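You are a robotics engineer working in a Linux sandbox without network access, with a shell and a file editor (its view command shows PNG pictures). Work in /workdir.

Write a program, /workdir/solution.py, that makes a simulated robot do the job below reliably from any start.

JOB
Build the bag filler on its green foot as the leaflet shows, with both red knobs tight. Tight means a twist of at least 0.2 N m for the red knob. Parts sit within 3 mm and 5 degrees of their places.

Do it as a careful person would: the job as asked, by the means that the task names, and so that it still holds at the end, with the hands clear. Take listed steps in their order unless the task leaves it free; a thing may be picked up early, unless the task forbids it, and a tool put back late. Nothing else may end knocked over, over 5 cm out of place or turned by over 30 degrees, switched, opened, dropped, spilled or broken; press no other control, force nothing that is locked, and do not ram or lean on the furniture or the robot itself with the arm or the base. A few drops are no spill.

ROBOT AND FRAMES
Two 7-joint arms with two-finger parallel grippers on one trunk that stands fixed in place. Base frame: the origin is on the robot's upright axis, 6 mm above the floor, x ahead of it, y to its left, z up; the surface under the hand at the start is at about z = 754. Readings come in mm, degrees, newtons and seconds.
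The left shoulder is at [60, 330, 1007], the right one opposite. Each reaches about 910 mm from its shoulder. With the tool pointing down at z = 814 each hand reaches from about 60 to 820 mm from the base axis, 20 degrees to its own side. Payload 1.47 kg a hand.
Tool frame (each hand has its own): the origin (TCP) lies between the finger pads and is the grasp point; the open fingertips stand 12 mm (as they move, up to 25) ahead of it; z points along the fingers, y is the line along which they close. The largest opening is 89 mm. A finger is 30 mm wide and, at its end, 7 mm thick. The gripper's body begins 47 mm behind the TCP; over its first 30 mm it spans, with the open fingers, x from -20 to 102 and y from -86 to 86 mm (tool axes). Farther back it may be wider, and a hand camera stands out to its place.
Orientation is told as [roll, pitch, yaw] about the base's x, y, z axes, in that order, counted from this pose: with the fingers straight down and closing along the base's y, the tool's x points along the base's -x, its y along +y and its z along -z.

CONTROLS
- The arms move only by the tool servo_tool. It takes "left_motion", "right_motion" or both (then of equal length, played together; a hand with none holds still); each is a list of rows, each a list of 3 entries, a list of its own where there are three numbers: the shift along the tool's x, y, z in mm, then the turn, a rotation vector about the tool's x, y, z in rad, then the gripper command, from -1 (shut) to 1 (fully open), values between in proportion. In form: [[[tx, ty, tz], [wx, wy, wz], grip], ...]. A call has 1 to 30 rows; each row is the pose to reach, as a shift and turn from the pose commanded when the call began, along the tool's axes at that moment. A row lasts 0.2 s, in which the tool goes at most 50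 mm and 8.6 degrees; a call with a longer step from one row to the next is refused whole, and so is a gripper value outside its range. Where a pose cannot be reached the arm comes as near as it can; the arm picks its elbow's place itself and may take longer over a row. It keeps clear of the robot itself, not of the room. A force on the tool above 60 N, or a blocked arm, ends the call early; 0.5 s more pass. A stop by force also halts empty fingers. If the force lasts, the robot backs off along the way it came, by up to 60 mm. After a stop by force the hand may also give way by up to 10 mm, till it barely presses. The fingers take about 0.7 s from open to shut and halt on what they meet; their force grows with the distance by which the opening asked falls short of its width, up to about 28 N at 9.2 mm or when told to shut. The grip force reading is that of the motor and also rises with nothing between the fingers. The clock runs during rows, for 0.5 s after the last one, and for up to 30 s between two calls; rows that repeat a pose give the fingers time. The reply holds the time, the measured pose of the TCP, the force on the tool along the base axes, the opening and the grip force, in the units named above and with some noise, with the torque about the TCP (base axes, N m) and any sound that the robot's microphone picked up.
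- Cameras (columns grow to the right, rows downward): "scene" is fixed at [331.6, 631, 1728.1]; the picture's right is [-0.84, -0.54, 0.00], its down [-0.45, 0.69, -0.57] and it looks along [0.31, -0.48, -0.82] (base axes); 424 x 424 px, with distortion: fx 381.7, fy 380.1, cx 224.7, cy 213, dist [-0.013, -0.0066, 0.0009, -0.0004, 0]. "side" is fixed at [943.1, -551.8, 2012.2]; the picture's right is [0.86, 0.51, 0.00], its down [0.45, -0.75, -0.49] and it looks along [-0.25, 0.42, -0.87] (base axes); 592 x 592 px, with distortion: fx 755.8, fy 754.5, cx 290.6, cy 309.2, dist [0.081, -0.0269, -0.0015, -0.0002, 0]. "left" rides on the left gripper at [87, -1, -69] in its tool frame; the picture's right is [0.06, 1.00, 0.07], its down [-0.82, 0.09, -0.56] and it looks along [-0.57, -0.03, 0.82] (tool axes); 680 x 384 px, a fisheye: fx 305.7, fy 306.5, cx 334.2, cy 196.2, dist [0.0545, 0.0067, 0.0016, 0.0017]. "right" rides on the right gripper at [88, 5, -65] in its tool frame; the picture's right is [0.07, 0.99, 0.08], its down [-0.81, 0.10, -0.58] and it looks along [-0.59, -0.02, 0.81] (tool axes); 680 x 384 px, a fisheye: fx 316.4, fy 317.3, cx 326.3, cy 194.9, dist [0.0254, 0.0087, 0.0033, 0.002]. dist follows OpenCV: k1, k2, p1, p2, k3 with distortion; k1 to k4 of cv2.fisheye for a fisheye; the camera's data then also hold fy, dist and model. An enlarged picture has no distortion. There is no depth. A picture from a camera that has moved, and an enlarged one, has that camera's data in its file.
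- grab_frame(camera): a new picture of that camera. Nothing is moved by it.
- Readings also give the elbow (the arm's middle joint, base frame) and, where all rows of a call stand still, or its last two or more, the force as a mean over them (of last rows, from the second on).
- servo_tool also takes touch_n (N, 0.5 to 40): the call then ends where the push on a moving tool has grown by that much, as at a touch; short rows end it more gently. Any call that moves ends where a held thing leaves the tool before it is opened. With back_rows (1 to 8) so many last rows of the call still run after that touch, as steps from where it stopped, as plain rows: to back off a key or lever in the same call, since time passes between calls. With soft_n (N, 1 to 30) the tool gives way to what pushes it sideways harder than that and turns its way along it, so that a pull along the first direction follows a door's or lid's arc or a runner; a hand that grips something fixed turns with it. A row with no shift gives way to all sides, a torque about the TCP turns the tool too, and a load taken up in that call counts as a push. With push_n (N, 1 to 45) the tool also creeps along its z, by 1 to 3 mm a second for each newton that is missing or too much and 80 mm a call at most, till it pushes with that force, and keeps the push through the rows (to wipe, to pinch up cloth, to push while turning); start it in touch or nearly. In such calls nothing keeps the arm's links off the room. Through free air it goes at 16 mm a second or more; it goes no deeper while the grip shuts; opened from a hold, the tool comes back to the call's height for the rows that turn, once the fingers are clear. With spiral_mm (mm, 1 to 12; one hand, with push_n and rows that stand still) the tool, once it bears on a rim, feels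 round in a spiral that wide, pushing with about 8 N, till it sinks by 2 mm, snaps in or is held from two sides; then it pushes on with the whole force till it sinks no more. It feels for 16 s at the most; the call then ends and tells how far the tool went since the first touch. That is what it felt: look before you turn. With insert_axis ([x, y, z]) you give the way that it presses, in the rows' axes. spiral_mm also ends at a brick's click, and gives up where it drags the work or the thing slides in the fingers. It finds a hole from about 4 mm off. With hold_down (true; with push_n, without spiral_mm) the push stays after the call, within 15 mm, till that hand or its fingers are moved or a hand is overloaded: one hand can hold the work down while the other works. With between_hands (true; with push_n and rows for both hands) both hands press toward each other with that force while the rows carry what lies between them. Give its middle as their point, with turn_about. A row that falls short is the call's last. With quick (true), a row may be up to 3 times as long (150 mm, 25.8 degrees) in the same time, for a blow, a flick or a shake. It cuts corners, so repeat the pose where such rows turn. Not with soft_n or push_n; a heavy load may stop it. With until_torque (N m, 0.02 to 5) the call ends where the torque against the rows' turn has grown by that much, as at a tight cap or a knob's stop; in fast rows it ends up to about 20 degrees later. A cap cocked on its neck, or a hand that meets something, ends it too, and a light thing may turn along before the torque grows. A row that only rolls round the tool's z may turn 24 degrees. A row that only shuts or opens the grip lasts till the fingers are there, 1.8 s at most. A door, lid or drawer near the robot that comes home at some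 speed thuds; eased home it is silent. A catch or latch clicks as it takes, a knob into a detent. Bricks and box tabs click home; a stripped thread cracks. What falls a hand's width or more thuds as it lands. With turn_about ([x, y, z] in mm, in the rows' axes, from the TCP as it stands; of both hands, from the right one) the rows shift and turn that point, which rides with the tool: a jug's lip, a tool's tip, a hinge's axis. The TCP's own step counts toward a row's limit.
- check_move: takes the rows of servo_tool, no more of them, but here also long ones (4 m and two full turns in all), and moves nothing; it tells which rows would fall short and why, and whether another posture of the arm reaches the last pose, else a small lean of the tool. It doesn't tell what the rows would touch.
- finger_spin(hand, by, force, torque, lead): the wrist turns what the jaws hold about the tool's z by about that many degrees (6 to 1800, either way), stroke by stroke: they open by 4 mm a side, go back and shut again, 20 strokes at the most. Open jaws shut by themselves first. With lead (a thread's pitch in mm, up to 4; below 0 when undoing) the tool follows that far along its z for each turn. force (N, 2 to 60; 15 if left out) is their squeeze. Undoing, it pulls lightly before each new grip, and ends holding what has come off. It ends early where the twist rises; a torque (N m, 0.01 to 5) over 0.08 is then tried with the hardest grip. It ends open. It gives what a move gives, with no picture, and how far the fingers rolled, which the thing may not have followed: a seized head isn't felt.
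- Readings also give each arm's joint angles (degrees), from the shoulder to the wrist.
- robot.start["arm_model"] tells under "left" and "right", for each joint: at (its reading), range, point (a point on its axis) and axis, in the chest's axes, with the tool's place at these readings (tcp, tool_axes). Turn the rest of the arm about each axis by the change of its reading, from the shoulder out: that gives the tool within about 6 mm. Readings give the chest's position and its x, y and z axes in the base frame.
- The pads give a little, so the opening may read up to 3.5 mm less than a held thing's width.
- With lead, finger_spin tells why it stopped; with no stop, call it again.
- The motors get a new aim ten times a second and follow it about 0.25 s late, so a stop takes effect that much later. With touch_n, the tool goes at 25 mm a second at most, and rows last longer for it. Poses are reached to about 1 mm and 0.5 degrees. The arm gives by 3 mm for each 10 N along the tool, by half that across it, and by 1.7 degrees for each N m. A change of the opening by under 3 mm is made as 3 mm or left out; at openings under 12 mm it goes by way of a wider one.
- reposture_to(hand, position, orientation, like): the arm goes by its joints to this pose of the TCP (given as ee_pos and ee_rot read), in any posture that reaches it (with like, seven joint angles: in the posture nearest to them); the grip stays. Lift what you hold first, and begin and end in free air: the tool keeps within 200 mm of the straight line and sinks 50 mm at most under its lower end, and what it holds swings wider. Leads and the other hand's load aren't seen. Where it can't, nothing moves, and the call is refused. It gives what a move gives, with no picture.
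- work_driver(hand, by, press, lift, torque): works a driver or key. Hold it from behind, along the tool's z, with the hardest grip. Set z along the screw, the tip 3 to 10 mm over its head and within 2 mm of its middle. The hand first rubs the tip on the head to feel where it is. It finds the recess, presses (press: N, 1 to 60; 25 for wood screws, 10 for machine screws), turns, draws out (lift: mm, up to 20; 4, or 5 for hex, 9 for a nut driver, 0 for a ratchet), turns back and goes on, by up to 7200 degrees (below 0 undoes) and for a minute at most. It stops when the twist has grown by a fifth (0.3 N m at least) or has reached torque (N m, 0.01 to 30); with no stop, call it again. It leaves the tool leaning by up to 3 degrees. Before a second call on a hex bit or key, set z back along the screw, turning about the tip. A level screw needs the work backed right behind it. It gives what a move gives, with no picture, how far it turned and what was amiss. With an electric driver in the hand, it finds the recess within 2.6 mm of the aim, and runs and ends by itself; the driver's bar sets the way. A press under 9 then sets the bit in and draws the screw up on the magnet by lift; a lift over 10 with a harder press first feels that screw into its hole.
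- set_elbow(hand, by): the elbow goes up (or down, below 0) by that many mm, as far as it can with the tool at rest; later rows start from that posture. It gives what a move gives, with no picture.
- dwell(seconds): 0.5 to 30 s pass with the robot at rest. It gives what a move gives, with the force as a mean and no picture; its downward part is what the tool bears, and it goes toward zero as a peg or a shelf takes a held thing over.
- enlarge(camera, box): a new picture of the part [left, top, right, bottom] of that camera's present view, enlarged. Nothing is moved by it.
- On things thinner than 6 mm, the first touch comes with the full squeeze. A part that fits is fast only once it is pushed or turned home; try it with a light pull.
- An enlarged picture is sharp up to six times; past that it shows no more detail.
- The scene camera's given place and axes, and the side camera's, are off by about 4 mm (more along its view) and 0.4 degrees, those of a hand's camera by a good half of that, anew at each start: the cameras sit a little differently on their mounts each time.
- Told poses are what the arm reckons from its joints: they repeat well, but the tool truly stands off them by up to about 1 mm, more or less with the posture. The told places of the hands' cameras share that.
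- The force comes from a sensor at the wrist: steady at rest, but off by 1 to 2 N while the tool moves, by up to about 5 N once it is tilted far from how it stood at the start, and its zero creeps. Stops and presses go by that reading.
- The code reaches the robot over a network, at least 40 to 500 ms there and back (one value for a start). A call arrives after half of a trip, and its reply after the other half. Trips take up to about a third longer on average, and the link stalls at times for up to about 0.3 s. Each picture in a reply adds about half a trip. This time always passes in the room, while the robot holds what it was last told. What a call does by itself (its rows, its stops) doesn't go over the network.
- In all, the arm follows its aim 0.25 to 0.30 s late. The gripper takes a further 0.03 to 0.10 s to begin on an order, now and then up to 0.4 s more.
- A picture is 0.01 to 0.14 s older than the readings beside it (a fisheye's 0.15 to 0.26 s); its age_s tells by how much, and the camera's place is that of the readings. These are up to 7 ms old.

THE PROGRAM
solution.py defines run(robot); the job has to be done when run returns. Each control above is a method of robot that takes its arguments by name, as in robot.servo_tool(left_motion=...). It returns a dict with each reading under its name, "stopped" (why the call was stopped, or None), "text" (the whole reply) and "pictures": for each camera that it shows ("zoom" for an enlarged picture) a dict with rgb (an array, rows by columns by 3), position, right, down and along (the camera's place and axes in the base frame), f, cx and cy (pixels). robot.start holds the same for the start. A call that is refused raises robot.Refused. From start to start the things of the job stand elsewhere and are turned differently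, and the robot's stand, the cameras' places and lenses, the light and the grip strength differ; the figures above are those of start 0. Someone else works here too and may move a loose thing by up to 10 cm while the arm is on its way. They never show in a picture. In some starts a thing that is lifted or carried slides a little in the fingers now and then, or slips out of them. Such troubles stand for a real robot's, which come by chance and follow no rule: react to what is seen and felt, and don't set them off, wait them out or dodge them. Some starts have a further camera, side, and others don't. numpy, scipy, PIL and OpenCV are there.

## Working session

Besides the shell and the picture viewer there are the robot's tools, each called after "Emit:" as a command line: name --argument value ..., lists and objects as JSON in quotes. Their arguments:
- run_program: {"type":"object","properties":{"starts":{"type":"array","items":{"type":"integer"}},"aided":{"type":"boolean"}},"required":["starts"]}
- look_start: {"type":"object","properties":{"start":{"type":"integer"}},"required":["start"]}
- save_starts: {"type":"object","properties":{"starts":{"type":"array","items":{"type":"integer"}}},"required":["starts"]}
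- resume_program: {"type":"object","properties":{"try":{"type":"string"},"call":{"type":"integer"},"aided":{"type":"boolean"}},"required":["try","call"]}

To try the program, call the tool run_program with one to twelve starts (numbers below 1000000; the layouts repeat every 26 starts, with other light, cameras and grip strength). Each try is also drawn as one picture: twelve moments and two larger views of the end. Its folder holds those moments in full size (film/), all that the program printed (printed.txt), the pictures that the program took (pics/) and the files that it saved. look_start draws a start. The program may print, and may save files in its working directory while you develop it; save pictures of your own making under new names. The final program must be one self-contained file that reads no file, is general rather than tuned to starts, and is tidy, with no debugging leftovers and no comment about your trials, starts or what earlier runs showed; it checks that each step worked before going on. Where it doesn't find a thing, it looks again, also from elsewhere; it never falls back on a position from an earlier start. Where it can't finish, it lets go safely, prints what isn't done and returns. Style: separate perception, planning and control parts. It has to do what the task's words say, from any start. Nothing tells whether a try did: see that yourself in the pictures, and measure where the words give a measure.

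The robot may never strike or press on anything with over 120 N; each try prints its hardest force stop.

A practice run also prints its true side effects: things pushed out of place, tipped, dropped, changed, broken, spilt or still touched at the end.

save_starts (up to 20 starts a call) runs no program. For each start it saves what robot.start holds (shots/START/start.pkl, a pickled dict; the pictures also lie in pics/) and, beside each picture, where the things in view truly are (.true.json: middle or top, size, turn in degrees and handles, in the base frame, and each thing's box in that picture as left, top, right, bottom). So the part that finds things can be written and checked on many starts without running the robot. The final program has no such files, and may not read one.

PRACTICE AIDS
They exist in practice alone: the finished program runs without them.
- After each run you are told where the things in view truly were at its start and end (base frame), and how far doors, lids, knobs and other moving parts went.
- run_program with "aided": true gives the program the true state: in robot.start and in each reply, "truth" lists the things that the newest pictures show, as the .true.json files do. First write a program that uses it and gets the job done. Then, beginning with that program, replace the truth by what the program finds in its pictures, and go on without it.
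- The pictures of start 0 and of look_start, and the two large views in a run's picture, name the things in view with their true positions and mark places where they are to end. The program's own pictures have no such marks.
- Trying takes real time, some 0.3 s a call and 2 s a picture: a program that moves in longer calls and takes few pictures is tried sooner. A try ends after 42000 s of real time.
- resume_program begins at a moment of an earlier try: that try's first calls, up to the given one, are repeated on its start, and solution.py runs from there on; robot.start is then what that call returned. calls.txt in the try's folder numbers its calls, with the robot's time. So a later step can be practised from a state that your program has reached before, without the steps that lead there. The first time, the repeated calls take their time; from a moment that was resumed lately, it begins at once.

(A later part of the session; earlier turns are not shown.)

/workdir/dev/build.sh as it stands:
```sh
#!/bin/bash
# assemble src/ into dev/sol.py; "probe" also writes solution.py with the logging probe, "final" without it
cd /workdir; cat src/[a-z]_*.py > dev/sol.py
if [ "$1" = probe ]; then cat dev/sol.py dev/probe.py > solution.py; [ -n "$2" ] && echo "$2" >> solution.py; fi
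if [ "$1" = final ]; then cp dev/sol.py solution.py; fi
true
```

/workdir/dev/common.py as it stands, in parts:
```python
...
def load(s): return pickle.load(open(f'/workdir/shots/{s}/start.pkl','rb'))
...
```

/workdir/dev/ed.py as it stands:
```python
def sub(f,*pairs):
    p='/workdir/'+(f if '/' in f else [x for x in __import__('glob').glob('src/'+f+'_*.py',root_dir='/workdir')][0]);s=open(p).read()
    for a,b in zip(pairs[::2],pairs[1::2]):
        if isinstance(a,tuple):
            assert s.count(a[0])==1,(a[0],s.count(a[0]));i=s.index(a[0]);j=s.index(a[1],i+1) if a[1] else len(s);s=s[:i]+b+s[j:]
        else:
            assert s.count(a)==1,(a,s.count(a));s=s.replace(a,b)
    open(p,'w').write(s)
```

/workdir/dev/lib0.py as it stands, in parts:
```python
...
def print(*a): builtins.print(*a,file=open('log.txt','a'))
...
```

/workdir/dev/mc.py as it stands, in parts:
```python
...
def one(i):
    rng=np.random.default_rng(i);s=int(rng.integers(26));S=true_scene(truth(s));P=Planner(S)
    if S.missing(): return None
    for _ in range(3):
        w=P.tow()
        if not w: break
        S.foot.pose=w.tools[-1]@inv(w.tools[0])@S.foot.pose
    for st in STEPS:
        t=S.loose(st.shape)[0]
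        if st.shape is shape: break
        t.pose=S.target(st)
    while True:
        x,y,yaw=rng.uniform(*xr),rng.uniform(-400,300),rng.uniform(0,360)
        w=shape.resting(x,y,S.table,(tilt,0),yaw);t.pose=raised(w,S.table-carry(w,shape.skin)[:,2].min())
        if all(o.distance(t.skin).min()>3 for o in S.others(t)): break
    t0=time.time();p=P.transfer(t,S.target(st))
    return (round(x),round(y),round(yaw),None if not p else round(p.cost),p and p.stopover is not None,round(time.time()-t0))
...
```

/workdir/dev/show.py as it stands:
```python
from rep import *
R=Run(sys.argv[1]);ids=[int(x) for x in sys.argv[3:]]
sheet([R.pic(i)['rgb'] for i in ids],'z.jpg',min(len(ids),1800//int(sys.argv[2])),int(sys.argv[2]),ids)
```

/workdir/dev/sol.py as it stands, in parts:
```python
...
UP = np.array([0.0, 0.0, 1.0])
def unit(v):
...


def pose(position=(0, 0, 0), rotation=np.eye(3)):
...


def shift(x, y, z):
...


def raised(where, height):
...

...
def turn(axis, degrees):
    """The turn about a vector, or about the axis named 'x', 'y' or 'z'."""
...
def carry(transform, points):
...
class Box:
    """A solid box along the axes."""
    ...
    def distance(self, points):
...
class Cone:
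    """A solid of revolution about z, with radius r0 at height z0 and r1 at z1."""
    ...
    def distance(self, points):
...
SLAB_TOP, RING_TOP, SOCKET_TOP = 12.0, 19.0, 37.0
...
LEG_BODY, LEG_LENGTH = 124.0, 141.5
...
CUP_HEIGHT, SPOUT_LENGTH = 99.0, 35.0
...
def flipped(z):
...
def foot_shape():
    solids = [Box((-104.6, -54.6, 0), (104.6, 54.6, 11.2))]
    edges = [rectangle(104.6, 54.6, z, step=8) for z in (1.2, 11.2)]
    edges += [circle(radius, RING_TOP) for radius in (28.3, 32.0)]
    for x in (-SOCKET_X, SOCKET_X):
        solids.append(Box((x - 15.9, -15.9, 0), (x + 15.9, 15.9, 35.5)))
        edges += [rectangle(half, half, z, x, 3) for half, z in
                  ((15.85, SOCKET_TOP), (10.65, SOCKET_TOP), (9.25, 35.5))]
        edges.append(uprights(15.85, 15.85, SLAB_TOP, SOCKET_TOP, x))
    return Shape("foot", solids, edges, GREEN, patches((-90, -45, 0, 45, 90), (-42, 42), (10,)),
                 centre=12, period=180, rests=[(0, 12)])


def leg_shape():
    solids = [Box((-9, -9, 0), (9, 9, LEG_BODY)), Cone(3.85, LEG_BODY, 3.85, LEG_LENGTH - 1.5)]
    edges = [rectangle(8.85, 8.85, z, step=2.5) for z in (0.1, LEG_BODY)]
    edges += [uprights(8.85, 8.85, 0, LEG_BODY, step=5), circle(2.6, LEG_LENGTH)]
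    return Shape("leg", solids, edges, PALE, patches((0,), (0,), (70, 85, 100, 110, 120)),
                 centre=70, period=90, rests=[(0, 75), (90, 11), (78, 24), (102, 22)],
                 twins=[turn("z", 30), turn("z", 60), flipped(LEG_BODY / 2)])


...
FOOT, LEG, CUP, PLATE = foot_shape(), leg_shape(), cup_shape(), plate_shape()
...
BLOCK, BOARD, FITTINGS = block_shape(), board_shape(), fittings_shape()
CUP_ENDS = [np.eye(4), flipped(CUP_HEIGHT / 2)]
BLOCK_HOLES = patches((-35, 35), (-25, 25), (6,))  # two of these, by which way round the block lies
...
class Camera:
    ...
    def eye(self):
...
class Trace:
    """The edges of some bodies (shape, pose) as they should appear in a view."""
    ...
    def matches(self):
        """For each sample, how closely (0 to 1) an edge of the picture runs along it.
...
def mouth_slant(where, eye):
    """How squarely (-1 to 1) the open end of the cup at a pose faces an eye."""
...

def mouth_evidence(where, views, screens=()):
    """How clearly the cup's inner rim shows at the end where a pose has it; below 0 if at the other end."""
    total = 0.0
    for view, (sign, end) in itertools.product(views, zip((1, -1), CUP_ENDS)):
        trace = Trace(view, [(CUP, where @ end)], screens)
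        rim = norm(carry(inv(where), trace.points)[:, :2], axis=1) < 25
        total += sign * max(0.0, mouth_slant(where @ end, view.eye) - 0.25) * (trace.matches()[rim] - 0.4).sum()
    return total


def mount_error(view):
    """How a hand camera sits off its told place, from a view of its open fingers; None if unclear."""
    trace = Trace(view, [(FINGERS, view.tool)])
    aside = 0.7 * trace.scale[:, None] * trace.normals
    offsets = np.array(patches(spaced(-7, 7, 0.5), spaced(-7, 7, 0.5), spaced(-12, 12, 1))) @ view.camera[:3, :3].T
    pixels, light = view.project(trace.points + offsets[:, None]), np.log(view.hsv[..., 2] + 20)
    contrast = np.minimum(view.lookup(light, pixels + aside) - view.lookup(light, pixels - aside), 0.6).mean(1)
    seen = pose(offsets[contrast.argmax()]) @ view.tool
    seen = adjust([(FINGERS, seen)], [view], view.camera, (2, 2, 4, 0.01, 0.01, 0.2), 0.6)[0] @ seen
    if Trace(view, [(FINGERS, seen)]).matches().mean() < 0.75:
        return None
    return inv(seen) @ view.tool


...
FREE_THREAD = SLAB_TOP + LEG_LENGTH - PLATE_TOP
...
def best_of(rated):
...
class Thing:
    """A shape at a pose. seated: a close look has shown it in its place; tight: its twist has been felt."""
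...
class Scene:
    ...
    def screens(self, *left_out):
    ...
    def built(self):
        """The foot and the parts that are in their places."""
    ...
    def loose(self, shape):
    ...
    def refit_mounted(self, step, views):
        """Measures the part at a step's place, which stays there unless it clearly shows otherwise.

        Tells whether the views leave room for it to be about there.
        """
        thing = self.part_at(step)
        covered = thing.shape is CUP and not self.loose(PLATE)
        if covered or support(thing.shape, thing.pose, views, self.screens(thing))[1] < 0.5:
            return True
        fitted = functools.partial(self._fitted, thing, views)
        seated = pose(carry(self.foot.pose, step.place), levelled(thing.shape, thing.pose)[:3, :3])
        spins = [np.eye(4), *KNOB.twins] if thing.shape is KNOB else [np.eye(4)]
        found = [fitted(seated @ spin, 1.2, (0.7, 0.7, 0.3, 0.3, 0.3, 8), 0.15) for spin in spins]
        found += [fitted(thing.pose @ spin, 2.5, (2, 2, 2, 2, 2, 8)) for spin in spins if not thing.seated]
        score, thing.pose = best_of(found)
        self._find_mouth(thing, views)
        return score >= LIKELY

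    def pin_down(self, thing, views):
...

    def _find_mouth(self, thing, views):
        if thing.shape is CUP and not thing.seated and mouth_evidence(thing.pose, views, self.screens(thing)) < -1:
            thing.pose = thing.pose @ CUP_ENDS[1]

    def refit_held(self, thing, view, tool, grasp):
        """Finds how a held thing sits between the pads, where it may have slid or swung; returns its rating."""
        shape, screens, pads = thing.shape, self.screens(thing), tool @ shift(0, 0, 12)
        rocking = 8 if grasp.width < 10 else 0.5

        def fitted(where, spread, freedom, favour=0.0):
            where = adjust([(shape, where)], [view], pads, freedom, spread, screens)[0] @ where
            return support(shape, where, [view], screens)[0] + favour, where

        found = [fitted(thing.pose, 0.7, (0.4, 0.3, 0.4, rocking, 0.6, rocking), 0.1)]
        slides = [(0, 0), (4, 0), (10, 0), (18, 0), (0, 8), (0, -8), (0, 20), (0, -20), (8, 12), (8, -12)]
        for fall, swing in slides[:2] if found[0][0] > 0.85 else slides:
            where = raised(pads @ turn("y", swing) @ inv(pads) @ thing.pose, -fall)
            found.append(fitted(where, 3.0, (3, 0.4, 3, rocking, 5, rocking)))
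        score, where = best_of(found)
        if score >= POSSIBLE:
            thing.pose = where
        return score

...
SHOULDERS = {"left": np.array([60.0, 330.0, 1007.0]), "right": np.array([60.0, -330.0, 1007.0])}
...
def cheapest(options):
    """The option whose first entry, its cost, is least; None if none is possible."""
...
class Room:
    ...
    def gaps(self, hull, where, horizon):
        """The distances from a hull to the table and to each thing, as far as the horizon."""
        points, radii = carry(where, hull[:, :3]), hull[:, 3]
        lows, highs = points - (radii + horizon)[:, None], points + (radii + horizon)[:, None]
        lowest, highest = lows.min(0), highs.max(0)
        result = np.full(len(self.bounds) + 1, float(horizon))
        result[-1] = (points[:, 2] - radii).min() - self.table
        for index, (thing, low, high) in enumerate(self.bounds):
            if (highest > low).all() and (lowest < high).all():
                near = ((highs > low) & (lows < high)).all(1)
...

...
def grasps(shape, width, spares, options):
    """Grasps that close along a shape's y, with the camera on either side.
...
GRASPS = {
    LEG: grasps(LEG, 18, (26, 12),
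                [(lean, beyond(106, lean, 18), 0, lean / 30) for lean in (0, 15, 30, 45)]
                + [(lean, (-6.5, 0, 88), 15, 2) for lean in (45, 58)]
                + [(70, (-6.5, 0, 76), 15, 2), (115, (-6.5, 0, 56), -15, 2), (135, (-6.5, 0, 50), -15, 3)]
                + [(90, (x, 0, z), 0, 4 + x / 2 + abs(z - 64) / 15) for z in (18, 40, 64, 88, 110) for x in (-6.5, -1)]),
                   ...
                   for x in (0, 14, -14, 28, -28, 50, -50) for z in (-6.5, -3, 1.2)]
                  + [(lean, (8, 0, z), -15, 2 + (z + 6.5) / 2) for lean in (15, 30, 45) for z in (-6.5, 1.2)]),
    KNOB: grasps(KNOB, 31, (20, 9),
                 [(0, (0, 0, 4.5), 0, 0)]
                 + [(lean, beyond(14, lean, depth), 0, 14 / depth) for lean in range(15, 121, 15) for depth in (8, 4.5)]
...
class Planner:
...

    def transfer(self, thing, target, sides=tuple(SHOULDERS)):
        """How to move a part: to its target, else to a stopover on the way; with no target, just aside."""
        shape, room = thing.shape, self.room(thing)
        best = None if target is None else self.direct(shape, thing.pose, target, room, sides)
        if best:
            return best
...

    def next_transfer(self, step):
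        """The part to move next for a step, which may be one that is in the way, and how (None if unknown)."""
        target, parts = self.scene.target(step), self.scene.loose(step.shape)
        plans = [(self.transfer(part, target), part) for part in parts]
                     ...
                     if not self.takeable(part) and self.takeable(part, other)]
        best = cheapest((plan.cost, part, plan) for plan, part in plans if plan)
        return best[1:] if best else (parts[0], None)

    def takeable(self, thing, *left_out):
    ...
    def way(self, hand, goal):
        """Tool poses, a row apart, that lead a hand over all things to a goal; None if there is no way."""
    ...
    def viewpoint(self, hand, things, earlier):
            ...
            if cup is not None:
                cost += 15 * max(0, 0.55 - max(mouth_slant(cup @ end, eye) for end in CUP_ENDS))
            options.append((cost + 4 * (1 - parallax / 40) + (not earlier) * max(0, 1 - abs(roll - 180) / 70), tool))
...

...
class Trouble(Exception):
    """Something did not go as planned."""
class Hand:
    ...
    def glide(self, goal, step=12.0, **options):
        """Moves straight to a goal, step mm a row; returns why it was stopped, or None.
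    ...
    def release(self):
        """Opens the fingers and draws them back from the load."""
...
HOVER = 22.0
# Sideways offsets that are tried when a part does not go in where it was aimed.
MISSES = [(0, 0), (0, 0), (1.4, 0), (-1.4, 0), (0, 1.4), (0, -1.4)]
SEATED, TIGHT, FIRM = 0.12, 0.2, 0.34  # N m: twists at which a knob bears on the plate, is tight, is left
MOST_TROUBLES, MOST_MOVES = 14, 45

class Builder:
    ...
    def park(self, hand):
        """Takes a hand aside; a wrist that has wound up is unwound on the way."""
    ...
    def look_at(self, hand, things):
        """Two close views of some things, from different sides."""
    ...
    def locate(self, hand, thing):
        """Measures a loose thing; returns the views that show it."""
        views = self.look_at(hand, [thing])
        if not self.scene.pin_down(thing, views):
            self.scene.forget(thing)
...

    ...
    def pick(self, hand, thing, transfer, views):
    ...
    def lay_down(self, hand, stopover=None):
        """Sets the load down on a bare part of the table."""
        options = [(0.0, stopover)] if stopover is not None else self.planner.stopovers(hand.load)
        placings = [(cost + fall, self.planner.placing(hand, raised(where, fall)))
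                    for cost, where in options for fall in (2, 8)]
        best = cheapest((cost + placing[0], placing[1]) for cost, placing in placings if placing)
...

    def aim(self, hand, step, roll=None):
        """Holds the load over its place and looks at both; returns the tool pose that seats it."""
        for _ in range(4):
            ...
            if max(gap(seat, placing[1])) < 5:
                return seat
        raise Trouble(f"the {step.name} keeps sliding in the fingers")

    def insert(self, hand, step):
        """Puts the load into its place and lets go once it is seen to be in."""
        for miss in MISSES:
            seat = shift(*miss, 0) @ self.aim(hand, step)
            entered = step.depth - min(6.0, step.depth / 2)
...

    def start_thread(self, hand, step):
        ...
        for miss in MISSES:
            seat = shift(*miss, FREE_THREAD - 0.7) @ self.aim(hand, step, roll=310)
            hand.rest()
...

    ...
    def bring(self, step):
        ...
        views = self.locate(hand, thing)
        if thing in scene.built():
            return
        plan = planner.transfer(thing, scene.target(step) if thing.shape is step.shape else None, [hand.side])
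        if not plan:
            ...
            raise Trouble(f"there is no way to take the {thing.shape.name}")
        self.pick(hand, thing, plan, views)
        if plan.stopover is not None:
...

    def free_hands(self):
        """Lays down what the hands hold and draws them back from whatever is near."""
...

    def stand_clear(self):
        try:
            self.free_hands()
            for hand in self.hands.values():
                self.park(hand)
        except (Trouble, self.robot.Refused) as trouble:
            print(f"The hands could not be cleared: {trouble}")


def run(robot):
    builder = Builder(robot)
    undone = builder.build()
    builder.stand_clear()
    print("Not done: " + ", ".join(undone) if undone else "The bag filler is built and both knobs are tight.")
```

View /workdir/dev/z.jpg

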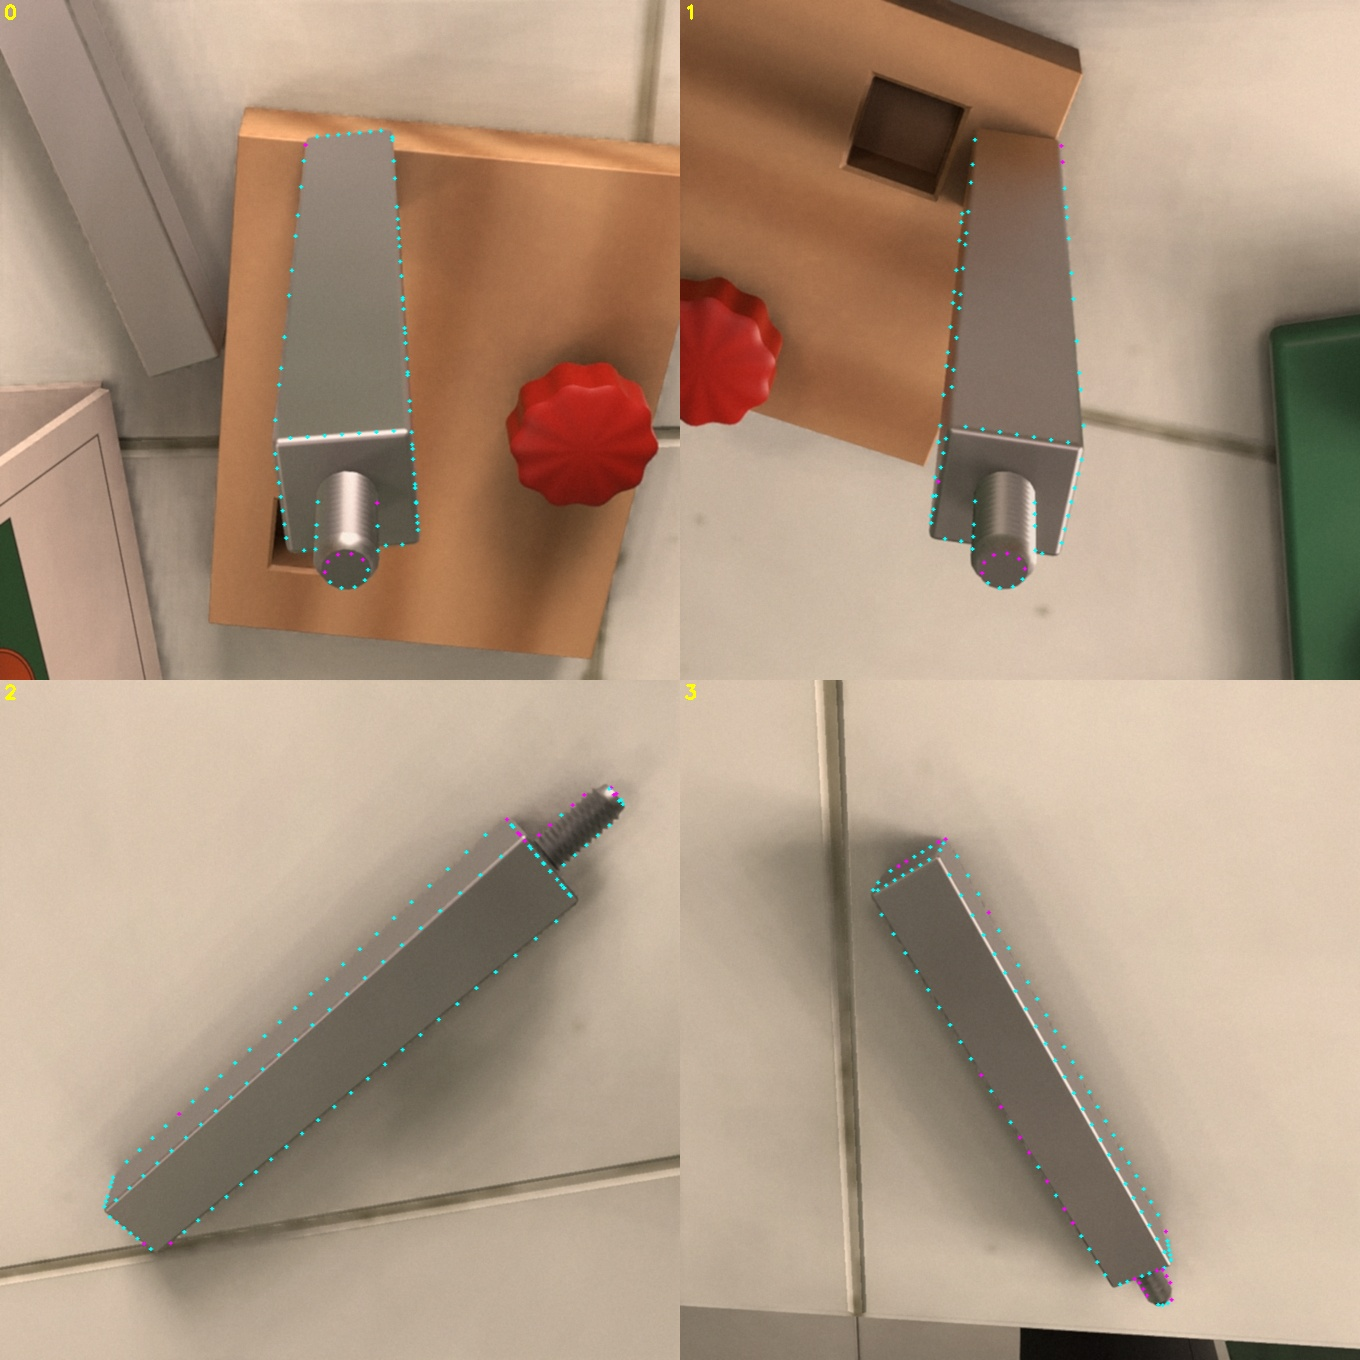

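```bash
cd /workdir && python - <<'E'
import sys;sys.path.insert(0,'dev')
from ed import sub
sub('b','''    solids = [Box((-104.6, -54.6, 0), (104.6, 54.6, 11.2))]''','''    solids = [Box((-104.6, -54.6, 0), (104.6, 54.6, 11.2)), Cone(32, 0, 32, RING_TOP)]''',
'''CUP_ENDS = [np.eye(4), flipped(CUP_HEIGHT / 2)]''','''OTHER_END = {CUP: flipped(CUP_HEIGHT / 2), LEG: flipped(LEG_BODY / 2)}''',
'''twins=[turn("z", 30), turn("z", 60), flipped(LEG_BODY / 2)])''','''twins=[turn("z", 30), turn("z", 60), flipped(LEG_LENGTH / 2)])''')
sub('c',('def mouth_evidence','def mount_error'),'''def end_evidence(shape, where, views, screens=()):
    """How clearly a leg's stud, or the cup's inner rim, shows where a pose has it; below 0 if it is missed."""
    total = 0.0
    for view in views:
        trace = Trace(view, [(shape, where)], screens)
        local = carry(inv(where), trace.points)
        if shape is LEG:
            total += 0.3 * (trace.matches()[local[:, 2] > LEG_BODY + 0.5] - 0.25).sum()
        else:
            facing = max(0.0, mouth_slant(where, view.eye) - 0.25)
            total += facing * (trace.matches()[norm(local[:, :2], axis=1) < 25] - 0.4).sum()
    return total


''')
sub('d',('    def _find_mouth','    def refit_held'),'''    def _tell_ends(self, thing, views):
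        """Turns a leg or the cup end for end if the views say so."""
        if thing.shape in OTHER_END and not thing.seated:
            poses = thing.pose, thing.pose @ OTHER_END[thing.shape]
            kept, turned = [end_evidence(thing.shape, where, views, self.screens(thing)) for where in poses]
            thing.pose = poses[int(turned > kept + 1)]

''','''        score, thing.pose = best_of(found)
        self._find_mouth(thing, views)
''','''        score, thing.pose = best_of(found)
        if self.loose(PLATE):
            self._tell_ends(thing, views)
''','self._find_mouth(thing, views)','self._tell_ends(thing, views)')
sub('e','max(mouth_slant(cup @ end, eye) for end in CUP_ENDS))','max(mouth_slant(cup, eye), mouth_slant(cup @ OTHER_END[CUP], eye)))')
sub('f','''[(0.0, stopover)] if''','''[(0.0, stopover, None)] if''','for cost, where in options for fall','for cost, where, _ in options for fall')
E
dev/build.sh; grep -n "CUP_ENDS\|mouth_evidence" src/*; V=1 W=175 dev/lg 016_start116 186 200 | sed 's/ J \[.*\] / /' | cut -c1-150;  W=175 dev/lg 016_start116 232 337 | grep "leg@.*moved\|lower [0-9-]\|TROUBLE\|pick"; V=1 W=175 dev/lg 016_start115 215 225 | sed 's/ J \[.*\] / /' | cut -c1-150;
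```

```text
409s #186 . l 7 [553.9 0.4 910.7] [-0.1 0.1 76.3] F [-0.4 -0.1 -0.2] [0.01 -0.07 0.0] w 88.8 
413s #188 . l 14 [498.2 37.2 894.1] [-28.8 -7.1 43.4] F [0.0 0.5 -0.3] [-0.05 -0.01 -0.04] w 88.8 
413s #189 =refit[31] pic82 0.65 0s leg@[552.9 -6.2 779.1] tilt 101.0 err [8.9 25.8 -4.9] (79) moved 10.0 1.2
413s #189 =refit[32] pic82 0.85 0s leg@[543.8 -32.3 784.5] tilt 78.9 err [-0.2 -0.3 0.5] (79) moved 0.0 0.2
413s #189 =pin_down[30] pic82 1.0 2s leg@[543.8 -32.3 784.5] tilt 78.9 err [-0.2 -0.3 0.5] (79) moved 36.6 183.7
413s #189 > pick left leg cost 12.8 lean 90 at [18.8 0. 64. ] open 44 relay True 
420s #190 . l 2 [497.9 36.6 893.4] [-28.9 -7.6 43.5] F [0.2 0.3 -0.4] [-0.03 0.01 -0.04] w 43.7 
426s #191 . l 23 [531.3 3.6 916.6] [11.9 7.3 175.6] F [-0.3 -0.1 -0.1] [0.01 -0.05 0.0] w 43.7 
430s #192 . l 16 [550.4 -15.5 841.6] [-0.5 -11.2 -109.4] F [-0.2 0.1 0.1] [-0.02 -0.04 -0.01] w 43.7 
430s #193 =refit[33] pic83 0.81 0s leg@[543.8 -32.3 784.5] tilt 79.0 err [-0.2 -0.3 0.5] (79) moved 0.0 0.1
433s #194 . l 7 {touch_n: 5} [547.8 -19.9 815.0] [-0.5 -11.3 -109.4] F [-0.6 0.2 0.0] [-0.04 -0.11 0.01] w 43.7 
434s #195 . l 3 {touch_n: 5} [547.4 -21.8 805.6] [-0.5 -11.2 -109.4] F [-0.3 0.0 0.0] [-0.01 -0.06 0.01] w 43.7 
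436s #196 . l 2 {touch_n: 5} [547.0 -23.6 802.0] [-0.5 -11.2 -109.4] F [-0.4 0.2 -0.1] [-0.04 -0.06 0.0] w 43.7 
437s #197 . l 2 [547.0 -23.4 802.0] [-0.5 -11.2 -109.4] F [-0.4 0.2 0.1] [-0.04 -0.06 0.01] w 17.9 
441s #198 . l 13 {touch_n: 12} [547.2 -22.7 856.9] [-0.5 -11.2 -109.4] F [-0.3 0.1 -1.6] [-0.02 -0.06 -0.01] w 17.9 
441s #199 =refit_held[34] pic84 0.96 0s leg@[543.7 -31.3 839.5] tilt 78.9 err [-0.3 0.7 0.5] (79) moved 0.3 0.1
441s #199 > lay_down left 
444s #200 . l 30 [489.2 36.0 921.4] [0.6 -10.4 -115.7] F [-0.6 -0.3 0.1] [0.06 -0.1 0.0] w 0.0 stopped in row 7 (left hand): the held thing left the t
444s #200 TROUBLE the leg slipped out of the fingers
522s #241 =refit_mounted[39] pic108 1.0 0s leg@[561.9 -89.8 844.5] tilt 0.1 err [-0.1 0.2 -0.5] (0) moved 0.1 0.5
531s #245 =refit[41] pic110 0.87 0s leg@[480. 6.9 786.7] tilt 93.9 err [-1. -0.1 -0.3] (94) moved 2.8 1.0
531s #245 =pin_down[40] pic110 1.0 0s leg@[480. 6.9 786.7] tilt 93.9 err [-1. -0.1 -0.3] (94) moved 2.8 1.0
531s #245 > pick right leg cost 6.8 lean 45 at [22. 0. 95.3] open 44 relay False 
540s #248 =refit[42] pic111 0.82 0s leg@[479.9 6.8 786.7] tilt 94.0 err [-1.1 -0.2 -0.3] (94) moved 0.1 0.2
551s #254 =refit_held[43] pic112 0.95 0s leg@[501.8 7.1 841.4] tilt 94.1 err [-1.2 0.1 -0.6] (94) moved 0.2 0.3
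558s #256 =refit_held[44] pic113 0.95 0s leg@[410.9 -37. 889.9] tilt 0.7 err [-0.1 0. 1.9] (1) moved 1.9 0.7
564s #260 lower 26.12
566s #262 =refit_held[46] pic114 0.95 0s leg@[410.8 -37.9 891.5] tilt 0.1 err [-0.2 0.1 1.5] (2) moved 0.4 0.2
574s #266 lower 25.17
576s #268 =refit_held[48] pic115 0.96 0s leg@[411.2 -38.1 891. ] tilt 0.1 err [0.2 -0.1 1. ] (2) moved 0.4 0.2
583s #272 lower 24.93
585s #274 =refit_held[50] pic116 1.0 0s leg@[412.4 -38.2 891.3] tilt 0.1 err [-0.6 -0.2 1.3] (2) moved 0.3 0.1
592s #278 lower 24.90
594s #280 =refit_held[52] pic117 0.98 0s leg@[408.7 -38.7 891.8] tilt 0.1 err [-0.3 0.3 1.8] (2) moved 0.3 0.2
601s #284 lower 24.33
603s #286 =refit_held[54] pic118 0.98 0s leg@[410.9 -36.5 891.2] tilt 0.3 err [-0.1 -0.5 1.2] (2) moved 0.4 0.4
610s #290 lower 26.00
612s #291 TROUBLE the second leg does not go in
627s #296 lower 5.34
683s #324 =refit_mounted[60] pic130 1.0 0s leg@[561.8 -89.8 844.2] tilt 0.2 err [-0.2 0.2 -0.8] (0) moved 0.2 0.3
694s #328 =refit[62] pic132 0.78 0s leg@[378.3 330.1 770.6] tilt 90.3 err [-0.7 0.1 -0.4] (90) moved 3.3 1.5
694s #328 =pin_down[61] pic132 1.0 0s leg@[378.3 330.1 770.6] tilt 90.3 err [-0.7 0.1 -0.4] (90) moved 3.3 1.5
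694s #328 > pick right leg cost 7.4 lean 45 at [22. 0. 95.3] open 44 relay False 
701s #331 =refit[63] pic133 0.78 0s leg@[378.3 329.9 770.5] tilt 90.2 err [-0.7 -0.1 -0.5] (90) moved 0.2 0.1
711s #336 TROUBLE the leg slipped out of the fingers
461s #215 =refit[22] pic94 0.91 0s leg@[749.6 59.8 836.3] tilt 0.0 err [0.6 -0.2 -0.7] (0) moved 0.5 1.6
461s #215 =pin_down[21] pic94 1.0 0s leg@[749.6 59.8 836.3] tilt 0.0 err [0.6 -0.2 -0.7] (0) moved 0.5 1.6
461s #215 > pick left leg cost 1.5 lean 15 at [1.9 0. 113.1] open 44 relay False 
464s #216 . l 2 [717.7 72.4 962.6] [14.2 5.1 -131.0] F [0.2 0.2 -0.4] [-0.03 0.01 -0.02] w 44.0 
467s #217 . l 11 [728.1 56.1 953.0] [-0.3 15.1 -169.8] F [0.0 0.3 -0.1] [-0.03 -0.02 -0.01] w 44.0 
467s #218 =refit[23] pic95 0.89 0s leg@[749.6 59.9 836.5] tilt 0.0 err [0.6 -0.1 -0.5] (0) moved 0.2 0.0
472s #219 . l 14 {touch_n: 5} [744.1 58.4 892.5] [-0.2 15.1 -169.7] F [0.0 0.4 -0.1] [-0.03 -0.02 -0.02] w 44.0 
473s #220 . l 4 {touch_n: 5} [746.9 59.5 882.3] [-0.2 15.1 -169.7] F [0.1 0.3 -0.1] [-0.03 -0.01 -0.01] w 44.0 
475s #221 . l 2 {touch_n: 5} [747.8 59.8 879.4] [-0.2 15.1 -169.7] F [0.0 0.2 -0.3] [-0.01 -0.01 -0.01] w 44.0 
476s #222 . l 2 [747.8 59.8 879.5] [-0.3 15.1 -169.7] F [-0.3 0.4 -0.2] [-0.03 -0.05 -0.02] w 18.1 
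480s #223 . l 13 {touch_n: 12} [747.6 59.1 933.6] [-0.2 15.1 -169.8] F [0.2 0.5 -1.5] [-0.05 0.0 -0.01] w 18.1 
480s #224 =refit_held[24] pic96 1.0 0s leg@[749.2 59.3 891. ] tilt 0.2 err [0.2 -0.7 -0. ] (0) moved 0.5 0.3
480s #224 > insert left leg
480s #224 > aim left leg
484s #225 . l 14 [561.7 -83.9 954.4] [-0.1 14.8 160.0] F [0.1 0.3 -0.1] [-0.04 0.0 -0.01] w 0.0 stopped in row 12 (left hand): the held thing left the
484s #225 TROUBLE the leg slipped out of the fingers
```

```bash
cd /workdir && W=175 dev/lg 016_start115 514 700 | grep "plate@\|TROUBLE\|pick" | cut -c1-140; W=175 dev/lg 016_start119 372 440 | grep "plate@\|TROUBLE\|pick" | cut -c1-140; V=1 W=300 dev/lg 016_start119 | grep "above\|60 N\|blocked" | head -3; cd dev; python show.py 016_start115 450 214 215 216 217 >/dev/null
```

```text
1136s #514 TROUBLE the plate slipped out of the fingers
 plate@[515.6 -337.4 762.9] tilt 0.4 err [-0.4 -0.4 -2.1] (0) 
1207s #541 =refit[103] pic198 0.8 0s plate@[515.5 -336.6 764.5] tilt 0.0 err [-0.5 0.4 -0.5] (0) moved 1.7 0.4
1207s #541 =pin_down[102] pic198 1.0 0s plate@[515.5 -336.6 764.5] tilt 0.0 err [-0.5 0.4 -0.5] (0) moved 1.7 0.4
1207s #541 > pick right plate cost 15.8 lean 0 at [-0. 0. 23.8] open 74 relay False 
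1218s #545 =refit[104] pic199 0.85 0s plate@[515.6 -336.7 764.5] tilt 0.0 err [-0.4 0.3 -0.5] (0) moved 0.1 0.0
1229s #550 TROUBLE the fingers closed to 8 mm on the plate
 plate@[540.8 -342.8 763.1] tilt 0.5 err [-0.2 -0.8 -1.9] (0) 
1304s #576 =refit[113] pic209 0.82 0s plate@[540.6 -341.8 764.5] tilt 0.0 err [-0.4 0.2 -0.5] (0) moved 1.7 0.5
1304s #576 =pin_down[112] pic209 1.0 0s plate@[540.6 -341.8 764.5] tilt 0.0 err [-0.4 0.2 -0.5] (0) moved 1.7 0.5
1304s #576 TROUBLE there is no way to take the plate
 plate@[541. -342.7 763.1] tilt 0.4 err [0. -0.7 -1.9] (0) 
1375s #601 =refit[122] pic219 0.89 0s plate@[540.7 -341.7 764. ] tilt 0.0 err [-0.3 0.3 -1. ] (0) moved 1.4 0.4
1375s #601 =pin_down[121] pic219 1.0 0s plate@[540.7 -341.7 764. ] tilt 0.0 err [-0.3 0.3 -1. ] (0) moved 1.4 0.4
1375s #601 TROUBLE there is no way to take the plate
 plate@[541.1 -342.5 763.6] tilt 0.4 err [0.1 -0.5 -1.4] (0) 
1446s #626 =refit[131] pic229 0.88 0s plate@[540.7 -341.7 764.5] tilt 0.0 err [-0.3 0.3 -0.5] (0) moved 1.2 0.5
1446s #626 =pin_down[130] pic229 1.0 0s plate@[540.7 -341.7 764.5] tilt 0.0 err [-0.3 0.3 -0.5] (0) moved 1.2 0.5
1446s #626 > pick right plate cost 17.3 lean 0 at [-0. 0. 23.8] open 74 relay False 
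1457s #630 =refit[132] pic230 0.86 0s plate@[540.8 -341.8 764.4] tilt 0.0 err [-0.2 0.2 -0.6] (0) moved 0.1 0.0
1467s #635 TROUBLE the fingers closed to 8 mm on the plate
 plate@[566.4 -345.6 763.3] tilt 4.0 err [-0.6 -0.6 -1.7] (0) 
1581s #673 =refit[144] pic246 0.8 0s plate@[566.2 -344.9 763.7] tilt 0.0 err [-0.8 0.1 -1.3] (0) moved 0.8 4.0
1581s #673 =pin_down[143] pic246 1.0 0s plate@[566.2 -344.9 763.7] tilt 0.0 err [-0.8 0.1 -1.3] (0) moved 0.8 4.0
1581s #673 TROUBLE there is no way to take the plate
 plate@[566.2 -345.6 763.5] tilt 0.5 err [-0.8 -0.6 -1.5] (0) 
1652s #698 =refit[153] pic256 0.89 0s plate@[566.2 -344.7 764.7] tilt 1.5 err [-0.8 0.3 -0.3] (0) moved 1.5 1.2
1652s #698 =pin_down[152] pic256 1.0 0s plate@[566.2 -344.7 764.7] tilt 1.5 err [-0.8 0.3 -0.3] (0) moved 1.5 1.2
1652s #698 TROUBLE there is no way to take the plate
 plate@[630.7 -206.6 768.6] tilt 2.7 err [-0.3 0.4 -0.4] (0) 
748s #394 =refit[79] pic154 0.86 0s plate@[631. -207.3 769. ] tilt 0.0 err [0. -0.3 0. ] (0) moved 0.9 2.7
748s #394 =pin_down[78] pic154 1.0 0s plate@[631. -207.3 769. ] tilt 0.0 err [0. -0.3 0. ] (0) moved 0.9 2.7
748s #394 > pick right plate cost 13.0 lean 0 at [-0. 0. 23.8] open 74 relay False 
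756s #398 =refit[80] pic155 0.85 0s plate@[631.1 -207.2 769. ] tilt 0.0 err [0.1 -0.2 -0. ] (0) moved 0.1 0.0
764s #403 TROUBLE the fingers closed to 0 mm on the plate
 plate@[624.3 -205.3 768.4] tilt 0.6 err [-0.7 0.7 -0.6] (0) 
816s #427 =refit[89] pic165 0.86 0s plate@[624.2 -206.1 768.9] tilt 0.0 err [-0.8 -0.1 -0.1] (0) moved 1.0 0.6
816s #427 =pin_down[88] pic165 1.0 0s plate@[624.2 -206.1 768.9] tilt 0.0 err [-0.8 -0.1 -0.1] (0) moved 1.0 0.6
816s #427 > pick right plate cost 7.8 lean 0 at [-0. 0. 23.8] open 61 relay False 
821s #430 =refit[90] pic166 0.88 0s plate@[624.2 -206.1 769. ] tilt 0.0 err [-0.8 -0.1 0. ] (0) moved 0.1 0.0
830s #436 =refit_held[91] pic167 0.92 0s plate@[624.2 -205.3 823.5] tilt 0.2 err [-0.8 0.7 -0.5] (0) moved 0.7 0.2
839s #439 =refit_held[92] pic168 1.0 0s plate@[571.3 62.2 943. ] tilt 0.2 err [-0.7 0.2 0. ] (0) moved 0.5 0.2
```

```bash
cd /workdir && python - <<'E'
import sys;sys.path.insert(0,'dev')
from ed import sub
sub('e',
'''        result[-1] = (points[:, 2] - radii).min() - self.table
''','''        result[-1] = (points[:, 2] - radii).min() - self.table
        points[:, 2] = np.maximum(points[:, 2], self.table + 4)  # there is no way out under a thin thing
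''',
'''for lean in (15, 30, 45) for z in (-6.5, 1.2)]),
''','''for lean in (15, 30, 45) for z in (-6.5, 1.2)])
    + grasps(PLATE, 16, (12,), [(0, (0, 18, 1.2), 0, 7)]),
''',
('''        target, parts = self.scene.target(step), self.scene.loose(step.shape)''','''        best = cheapest((plan.cost, part, plan)'''),
'''        target, parts = Thing(step.shape, self.scene.target(step)), self.scene.loose(step.shape)
        loose = [part for shape in GRASPS for part in self.scene.loose(shape)]
        parts = [part for part in loose if target.distance(part.skin).min() < 4] or parts
        plans = [(self.transfer(part, step), part) for part in parts]
        if not any(plan for plan, _ in plans):
            plans = [(self.transfer(other, step), other) for part, other in itertools.product(parts, loose)
                     if not self.takeable(part) and self.takeable(part, other)]
''',
('''    def transfer(self, thing, target, sides''','''        best = None if target is None'''),
'''    def transfer(self, thing, step, sides=tuple(SHOULDERS)):
        """How to move a step's part to its place, else to a stopover on the way; any other part, just aside."""
        shape, room = thing.shape, self.room(thing)
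        target = self.scene.target(step) if shape is step.shape else None
''')
sub('f',
('''# Sideways offsets that are tried''','''SEATED, TIGHT'''),
'''# Offsets, along the pads and across them, that are tried when a part does not go in where it was aimed.
MISSES = [(0, 0), (0, 0), (2.2, 0), (-2.2, 0), (0, 1.6), (0, -1.6), (4.2, 0), (-4.2, 0)]
''',
'MOST_TROUBLES, MOST_MOVES = 14, 45','MOST_TROUBLES, MOST_MOVES = 25, 70',
'''    def aim(self, hand, step, roll=None):
        """Holds the load over its place and looks at both; returns the tool pose that seats it."""''',
'''    def aim(self, hand, step, miss, roll=None):
        """Holds the load over its place and looks at both; returns the tool pose that seats it, offset by miss."""''',
'''                return seat
''','''                across = unit(seat[:3, 1] * (1, 1, 0))
                return pose(miss[0] * np.cross(across, UP) + miss[1] * across) @ seat
''',
'shift(*miss, 0) @ self.aim(hand, step)','self.aim(hand, step, miss)',
'shift(*miss, FREE_THREAD - 0.7) @ self.aim(hand, step, roll=310)','raised(self.aim(hand, step, miss, roll=310), FREE_THREAD - 0.7)',
('''        plan = planner.transfer(thing, scene.target(step) if''','''        self.pick(hand, thing, plan, views)'''),
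'''        plan = planner.transfer(thing, step, [hand.side])
        if not plan or not sketch or plan.cost > sketch.cost + 8:
            other = planner.next_transfer(step)[1]
            if other and (not plan or plan.cost > other.cost + 8):
                return
        if not plan:
            raise Trouble(f"there is no way to take the {thing.shape.name}")
''',
'''        if thing in scene.built():
            return
''','''        thing.seated = thing in scene.built()
        if thing.seated:
            return
''',
'''        views = self.look_at(hand, [thing])
''','''        views, thing.seated = self.look_at(hand, [thing]), False
''',
('''    def stand_clear(self):''','''def run(robot)'''),
'''    def stand_clear(self):
        """Ends with empty hands out of the way. A load that gets no other place is set down right below."""
        for attempt in range(3):
            try:
                for hand in self.hands.values():
                    if attempt and hand.load:
                        hand.glide(raised(hand.tool, self.scene.table - hand.tool[2, 3]), 4, touch_n=3)
                        hand.release()
                self.free_hands()
                for hand in self.hands.values():
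                    self.park(hand)
                return
            except (Trouble, self.robot.Refused) as trouble:
                print(f"Trouble in clearing the hands: {trouble}")


''')
E
dev/build.sh; cd dev; sed -i 's/P.transfer(t,S.target(st))/P.transfer(t,st)/' t3.py mc.py; python t3.py | sed -e 's/ | / |/g' -e 's/hopper/h/g;s/knob/k/g;s/plate/p/g;s/leg/l/g;s/cup/c/g' | cut -c1-170; python reg.py 014,015,016,018 refit_foot,pin_down,refit_held,refit_built,refit_mounted
```

```text
0: tow r190/2 foot [543.  -0.] -1 |l l 0 c0 |l l 0 c0 |c r 0 c0 |p r 0 c6 |k l 0 c3 |k l 0 c3 |h r 0 c0 2s
1: tow l160/2 foot [561.  -2.] 22 |l l 0 c0 |l l 0 c0 |c r 0 c0 |p r 0 c2 |k l 0 c3 |k l 0 c3 |h r 0 c0 1s
2: tow l185/2 foot [468. -95.] -8 |l l 0 c0 |l l 0 c0 |c r 0 c0 |p r 0 c6 |k r 0 c3 |k l 0 c3 |h r 0 c0 2s
3: missing ['h board']
4: tow l275/5 foot [546. -26.] 19 |l l 0 c0 |l l 0 c0 |c r 30 c5 |p r 0 c2 |k l 0 c3 |k l 0 c3 |h r 0 c0 1s
5: tow l135/2 foot [ 434. -123.] -15 |l l 0 c0 |l l 0 c0 |c r 0 c0 |p r 0 c7 |k r 0 c3 |k r 0 c3 |h r 0 c0 2s
6: missing ['h board']
7: tow l205/2 foot [ 449. -145.] 13 |l l 0 c0 |l l 0 c0 |c r 0 c0 |p r 0 c10 |k r 0 c3 |k l 0 c3 |h r 0 c0 2s
8: missing ['h board']
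9: tow l105/1 foot [578.  66.] 8 |l l 0 c0 |l l 0 c0 |c r 0 c0 |p l 0 c2 |k l 0 c3 |k l 0 c3 |h r 0 c0 2s
10: tow l130/2 foot [560.  40.] -6 |l l 0 c0 |l l 0 c0 |c r 110 c14 RELAY |c l 58 c7 |p r 0 c2 |k l 0 c3 |k l 0 c3 |h r 0 c0 9s
11: missing ['h board']
12: missing ['l block']
13: tow l35/1 foot [531.  20.] -29 |l l 0 c0 |l l 0 c0 |c r 0 c0 |p r 0 c2 |k l 0 c3 |k l 0 c3 |h r 0 c0 1s
14: tow l105/1 foot [513. -23.] -16 |l l 0 c0 |l l 0 c0 |c r 0 c0 |p r 0 c2 |k r 0 c3 |k l 0 c3 |h r 0 c0 2s
15: missing ['h board']
16: tow l130/2 foot [ 440. -140.] 2 |l l 0 c0 |l l 0 c0 |c r 0 c0 |p r 0 c2 |k r 0 c3 |k r 0 c3 |h r 58 c7 2s
17: missing ['h board']
18: tow l140/2 foot [547.   4.] -2 |l l 0 c0 |l l 0 c0 |c r 0 c0 |p r 0 c2 |k l 0 c3 |k l 0 c3 |h r 0 c0 1s
19: tow l80/1 foot [554. -32.] 25 |l l 0 c0 |l l 0 c0 |c r 0 c0 |p r 0 c4 |k l 0 c3 |k l 0 c3 |h r 0 c0 2s
20: missing ['h board']
21: missing ['h board']
22: missing ['l block', 'h board']
23: tow r230/5 foot [515. -31.] -32 |l l 0 c0 |l l 15 c1 |c r 0 c0 |p r 0 c2 |k r 0 c3 |k l 0 c3 |h r 0 c0 2s
24: tow l100/1 foot [584.  54.] 36 |l l 0 c0 |l l 0 c0 |c r 45 c8 |p r 0 c7 |k l 0 c3 |k l 0 c3 |h l 20 c6 2s
25: tow r90/1 foot [ 605. -174.] 14 |l r 15 c1 |l l 15 c1 |c r 0 c0 |p r 0 c5 |k r 0 c3 |k r 0 c3 |h r 0 c0 2s
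pin_down cup 35 score [0.67 0.83 0.9 ] err [0.9 1.5 1.9] bad [] t 0.3 ('016_start115', 80)
pin_down hopper 21 score [0.65 0.79 0.96] err [1.  2.  2.1] bad [] t 0.3 ('/014_start16', 72)
pin_down knob 68 score [0.63 0.68 0.89] err [0.9 2.9 3.6] bad [0.05 0.05 0.02 0.04 0.04 0.58] t 0.6 ('016_start116', 164)
pin_down leg 71 score [0.7  0.79 0.86] err [0.9 2.2 4.5] bad [] t 0.4 ('016_start106', 21)
pin_down plate 61 score [0.71 0.73 0.85] err [1.1 2.6 5.2] bad [] t 0.2 ('016_start116', 119)
refit_built foot 247 score [0.62 0.68 0.79] err [1.  3.1 5.5] bad [] t 0.1 ('/014_start13', 43)
refit_foot foot 304 score [0.55 0.66 0.77] err [1.  1.8 5.4] bad [0. 0. 0. 0. 0.] t 0.7 ('015_start128', 51)
refit_held cup 144 score [0.87 0.92 1.02] err [1.  1.5 3.9] bad [] t 0.1 ('016_start128', 71)
refit_held hopper 46 score [0.76 0.84 0.99] err [1.  3.3 3.7] bad [] t 0.2 ('018_start137', 91)
refit_held knob 63 score [0.82 0.89 0.95] err [0.8 1.3 3.9] bad [] t 0.1 ('018_start139', 51)
refit_held leg 183 score [0.81 0.92 0.98] err [0.9 1.8 9.8] bad [0.83 0.73 0.79 0.8  0.76] t 0.1 ('016_start106', 60)
refit_held plate 126 score [0.79 0.96 1.  ] err [2.1 4.2 5.1] bad [] t 0.1 ('015_start107', 44)
refit_mounted cup 165 score [0.   0.59 0.73] err [0.9 2.2 5.6] bad [] t 0.1 ('s/014_start4', 82)
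refit_mounted hopper 15 score [0.86 0.88 0.92] err [0.8 1.3 1.5] bad [] t 0.2 ('015_start118', 86)
refit_mounted knob 87 score [0.67 0.72 0.78] err [0.8 1.6 5.2] bad [] t 0.3 ('018_start141', 71)
refit_mounted leg 434 score [0.08 0.42 0.7 ] err [1.  1.9 5.4] bad [0.49 0.47 0.47 0.67 0.68 0.66 0.67 0.51 0.61 0.63 0.59 0.57 0.6  0.62 0.58 0.61 0.6 ] t 0.2 ('s/014_start4', 80)
refit_mounted plate 104 score [0.61 0.67 0.75] err [0.9 1.9 5.6] bad [] t 0.2 ('018_start136', 61)
```

```bash
cd /workdir/dev && python - <<'E'
import pickle,numpy as np
O=pickle.load(open('reg_sol.pkl','rb'))
print({k[0] for k,v in O.items() if v[0]=='refit_mounted' and np.linalg.norm(v[3])>10})
print([(k,v[3].round(1)) for k,v in O.items() if v[:2]==('refit_held','leg') and 10>np.linalg.norm(v[3])>4.5])
E
cd ..; dev/build.sh probe
```

```text
{'016_start128'}
[(('016_start127', 33), array([ 0.4,  1.8, -9.6])), (('016_start128', 38), array([ 0. ,  2.6, -4.8]))]
```

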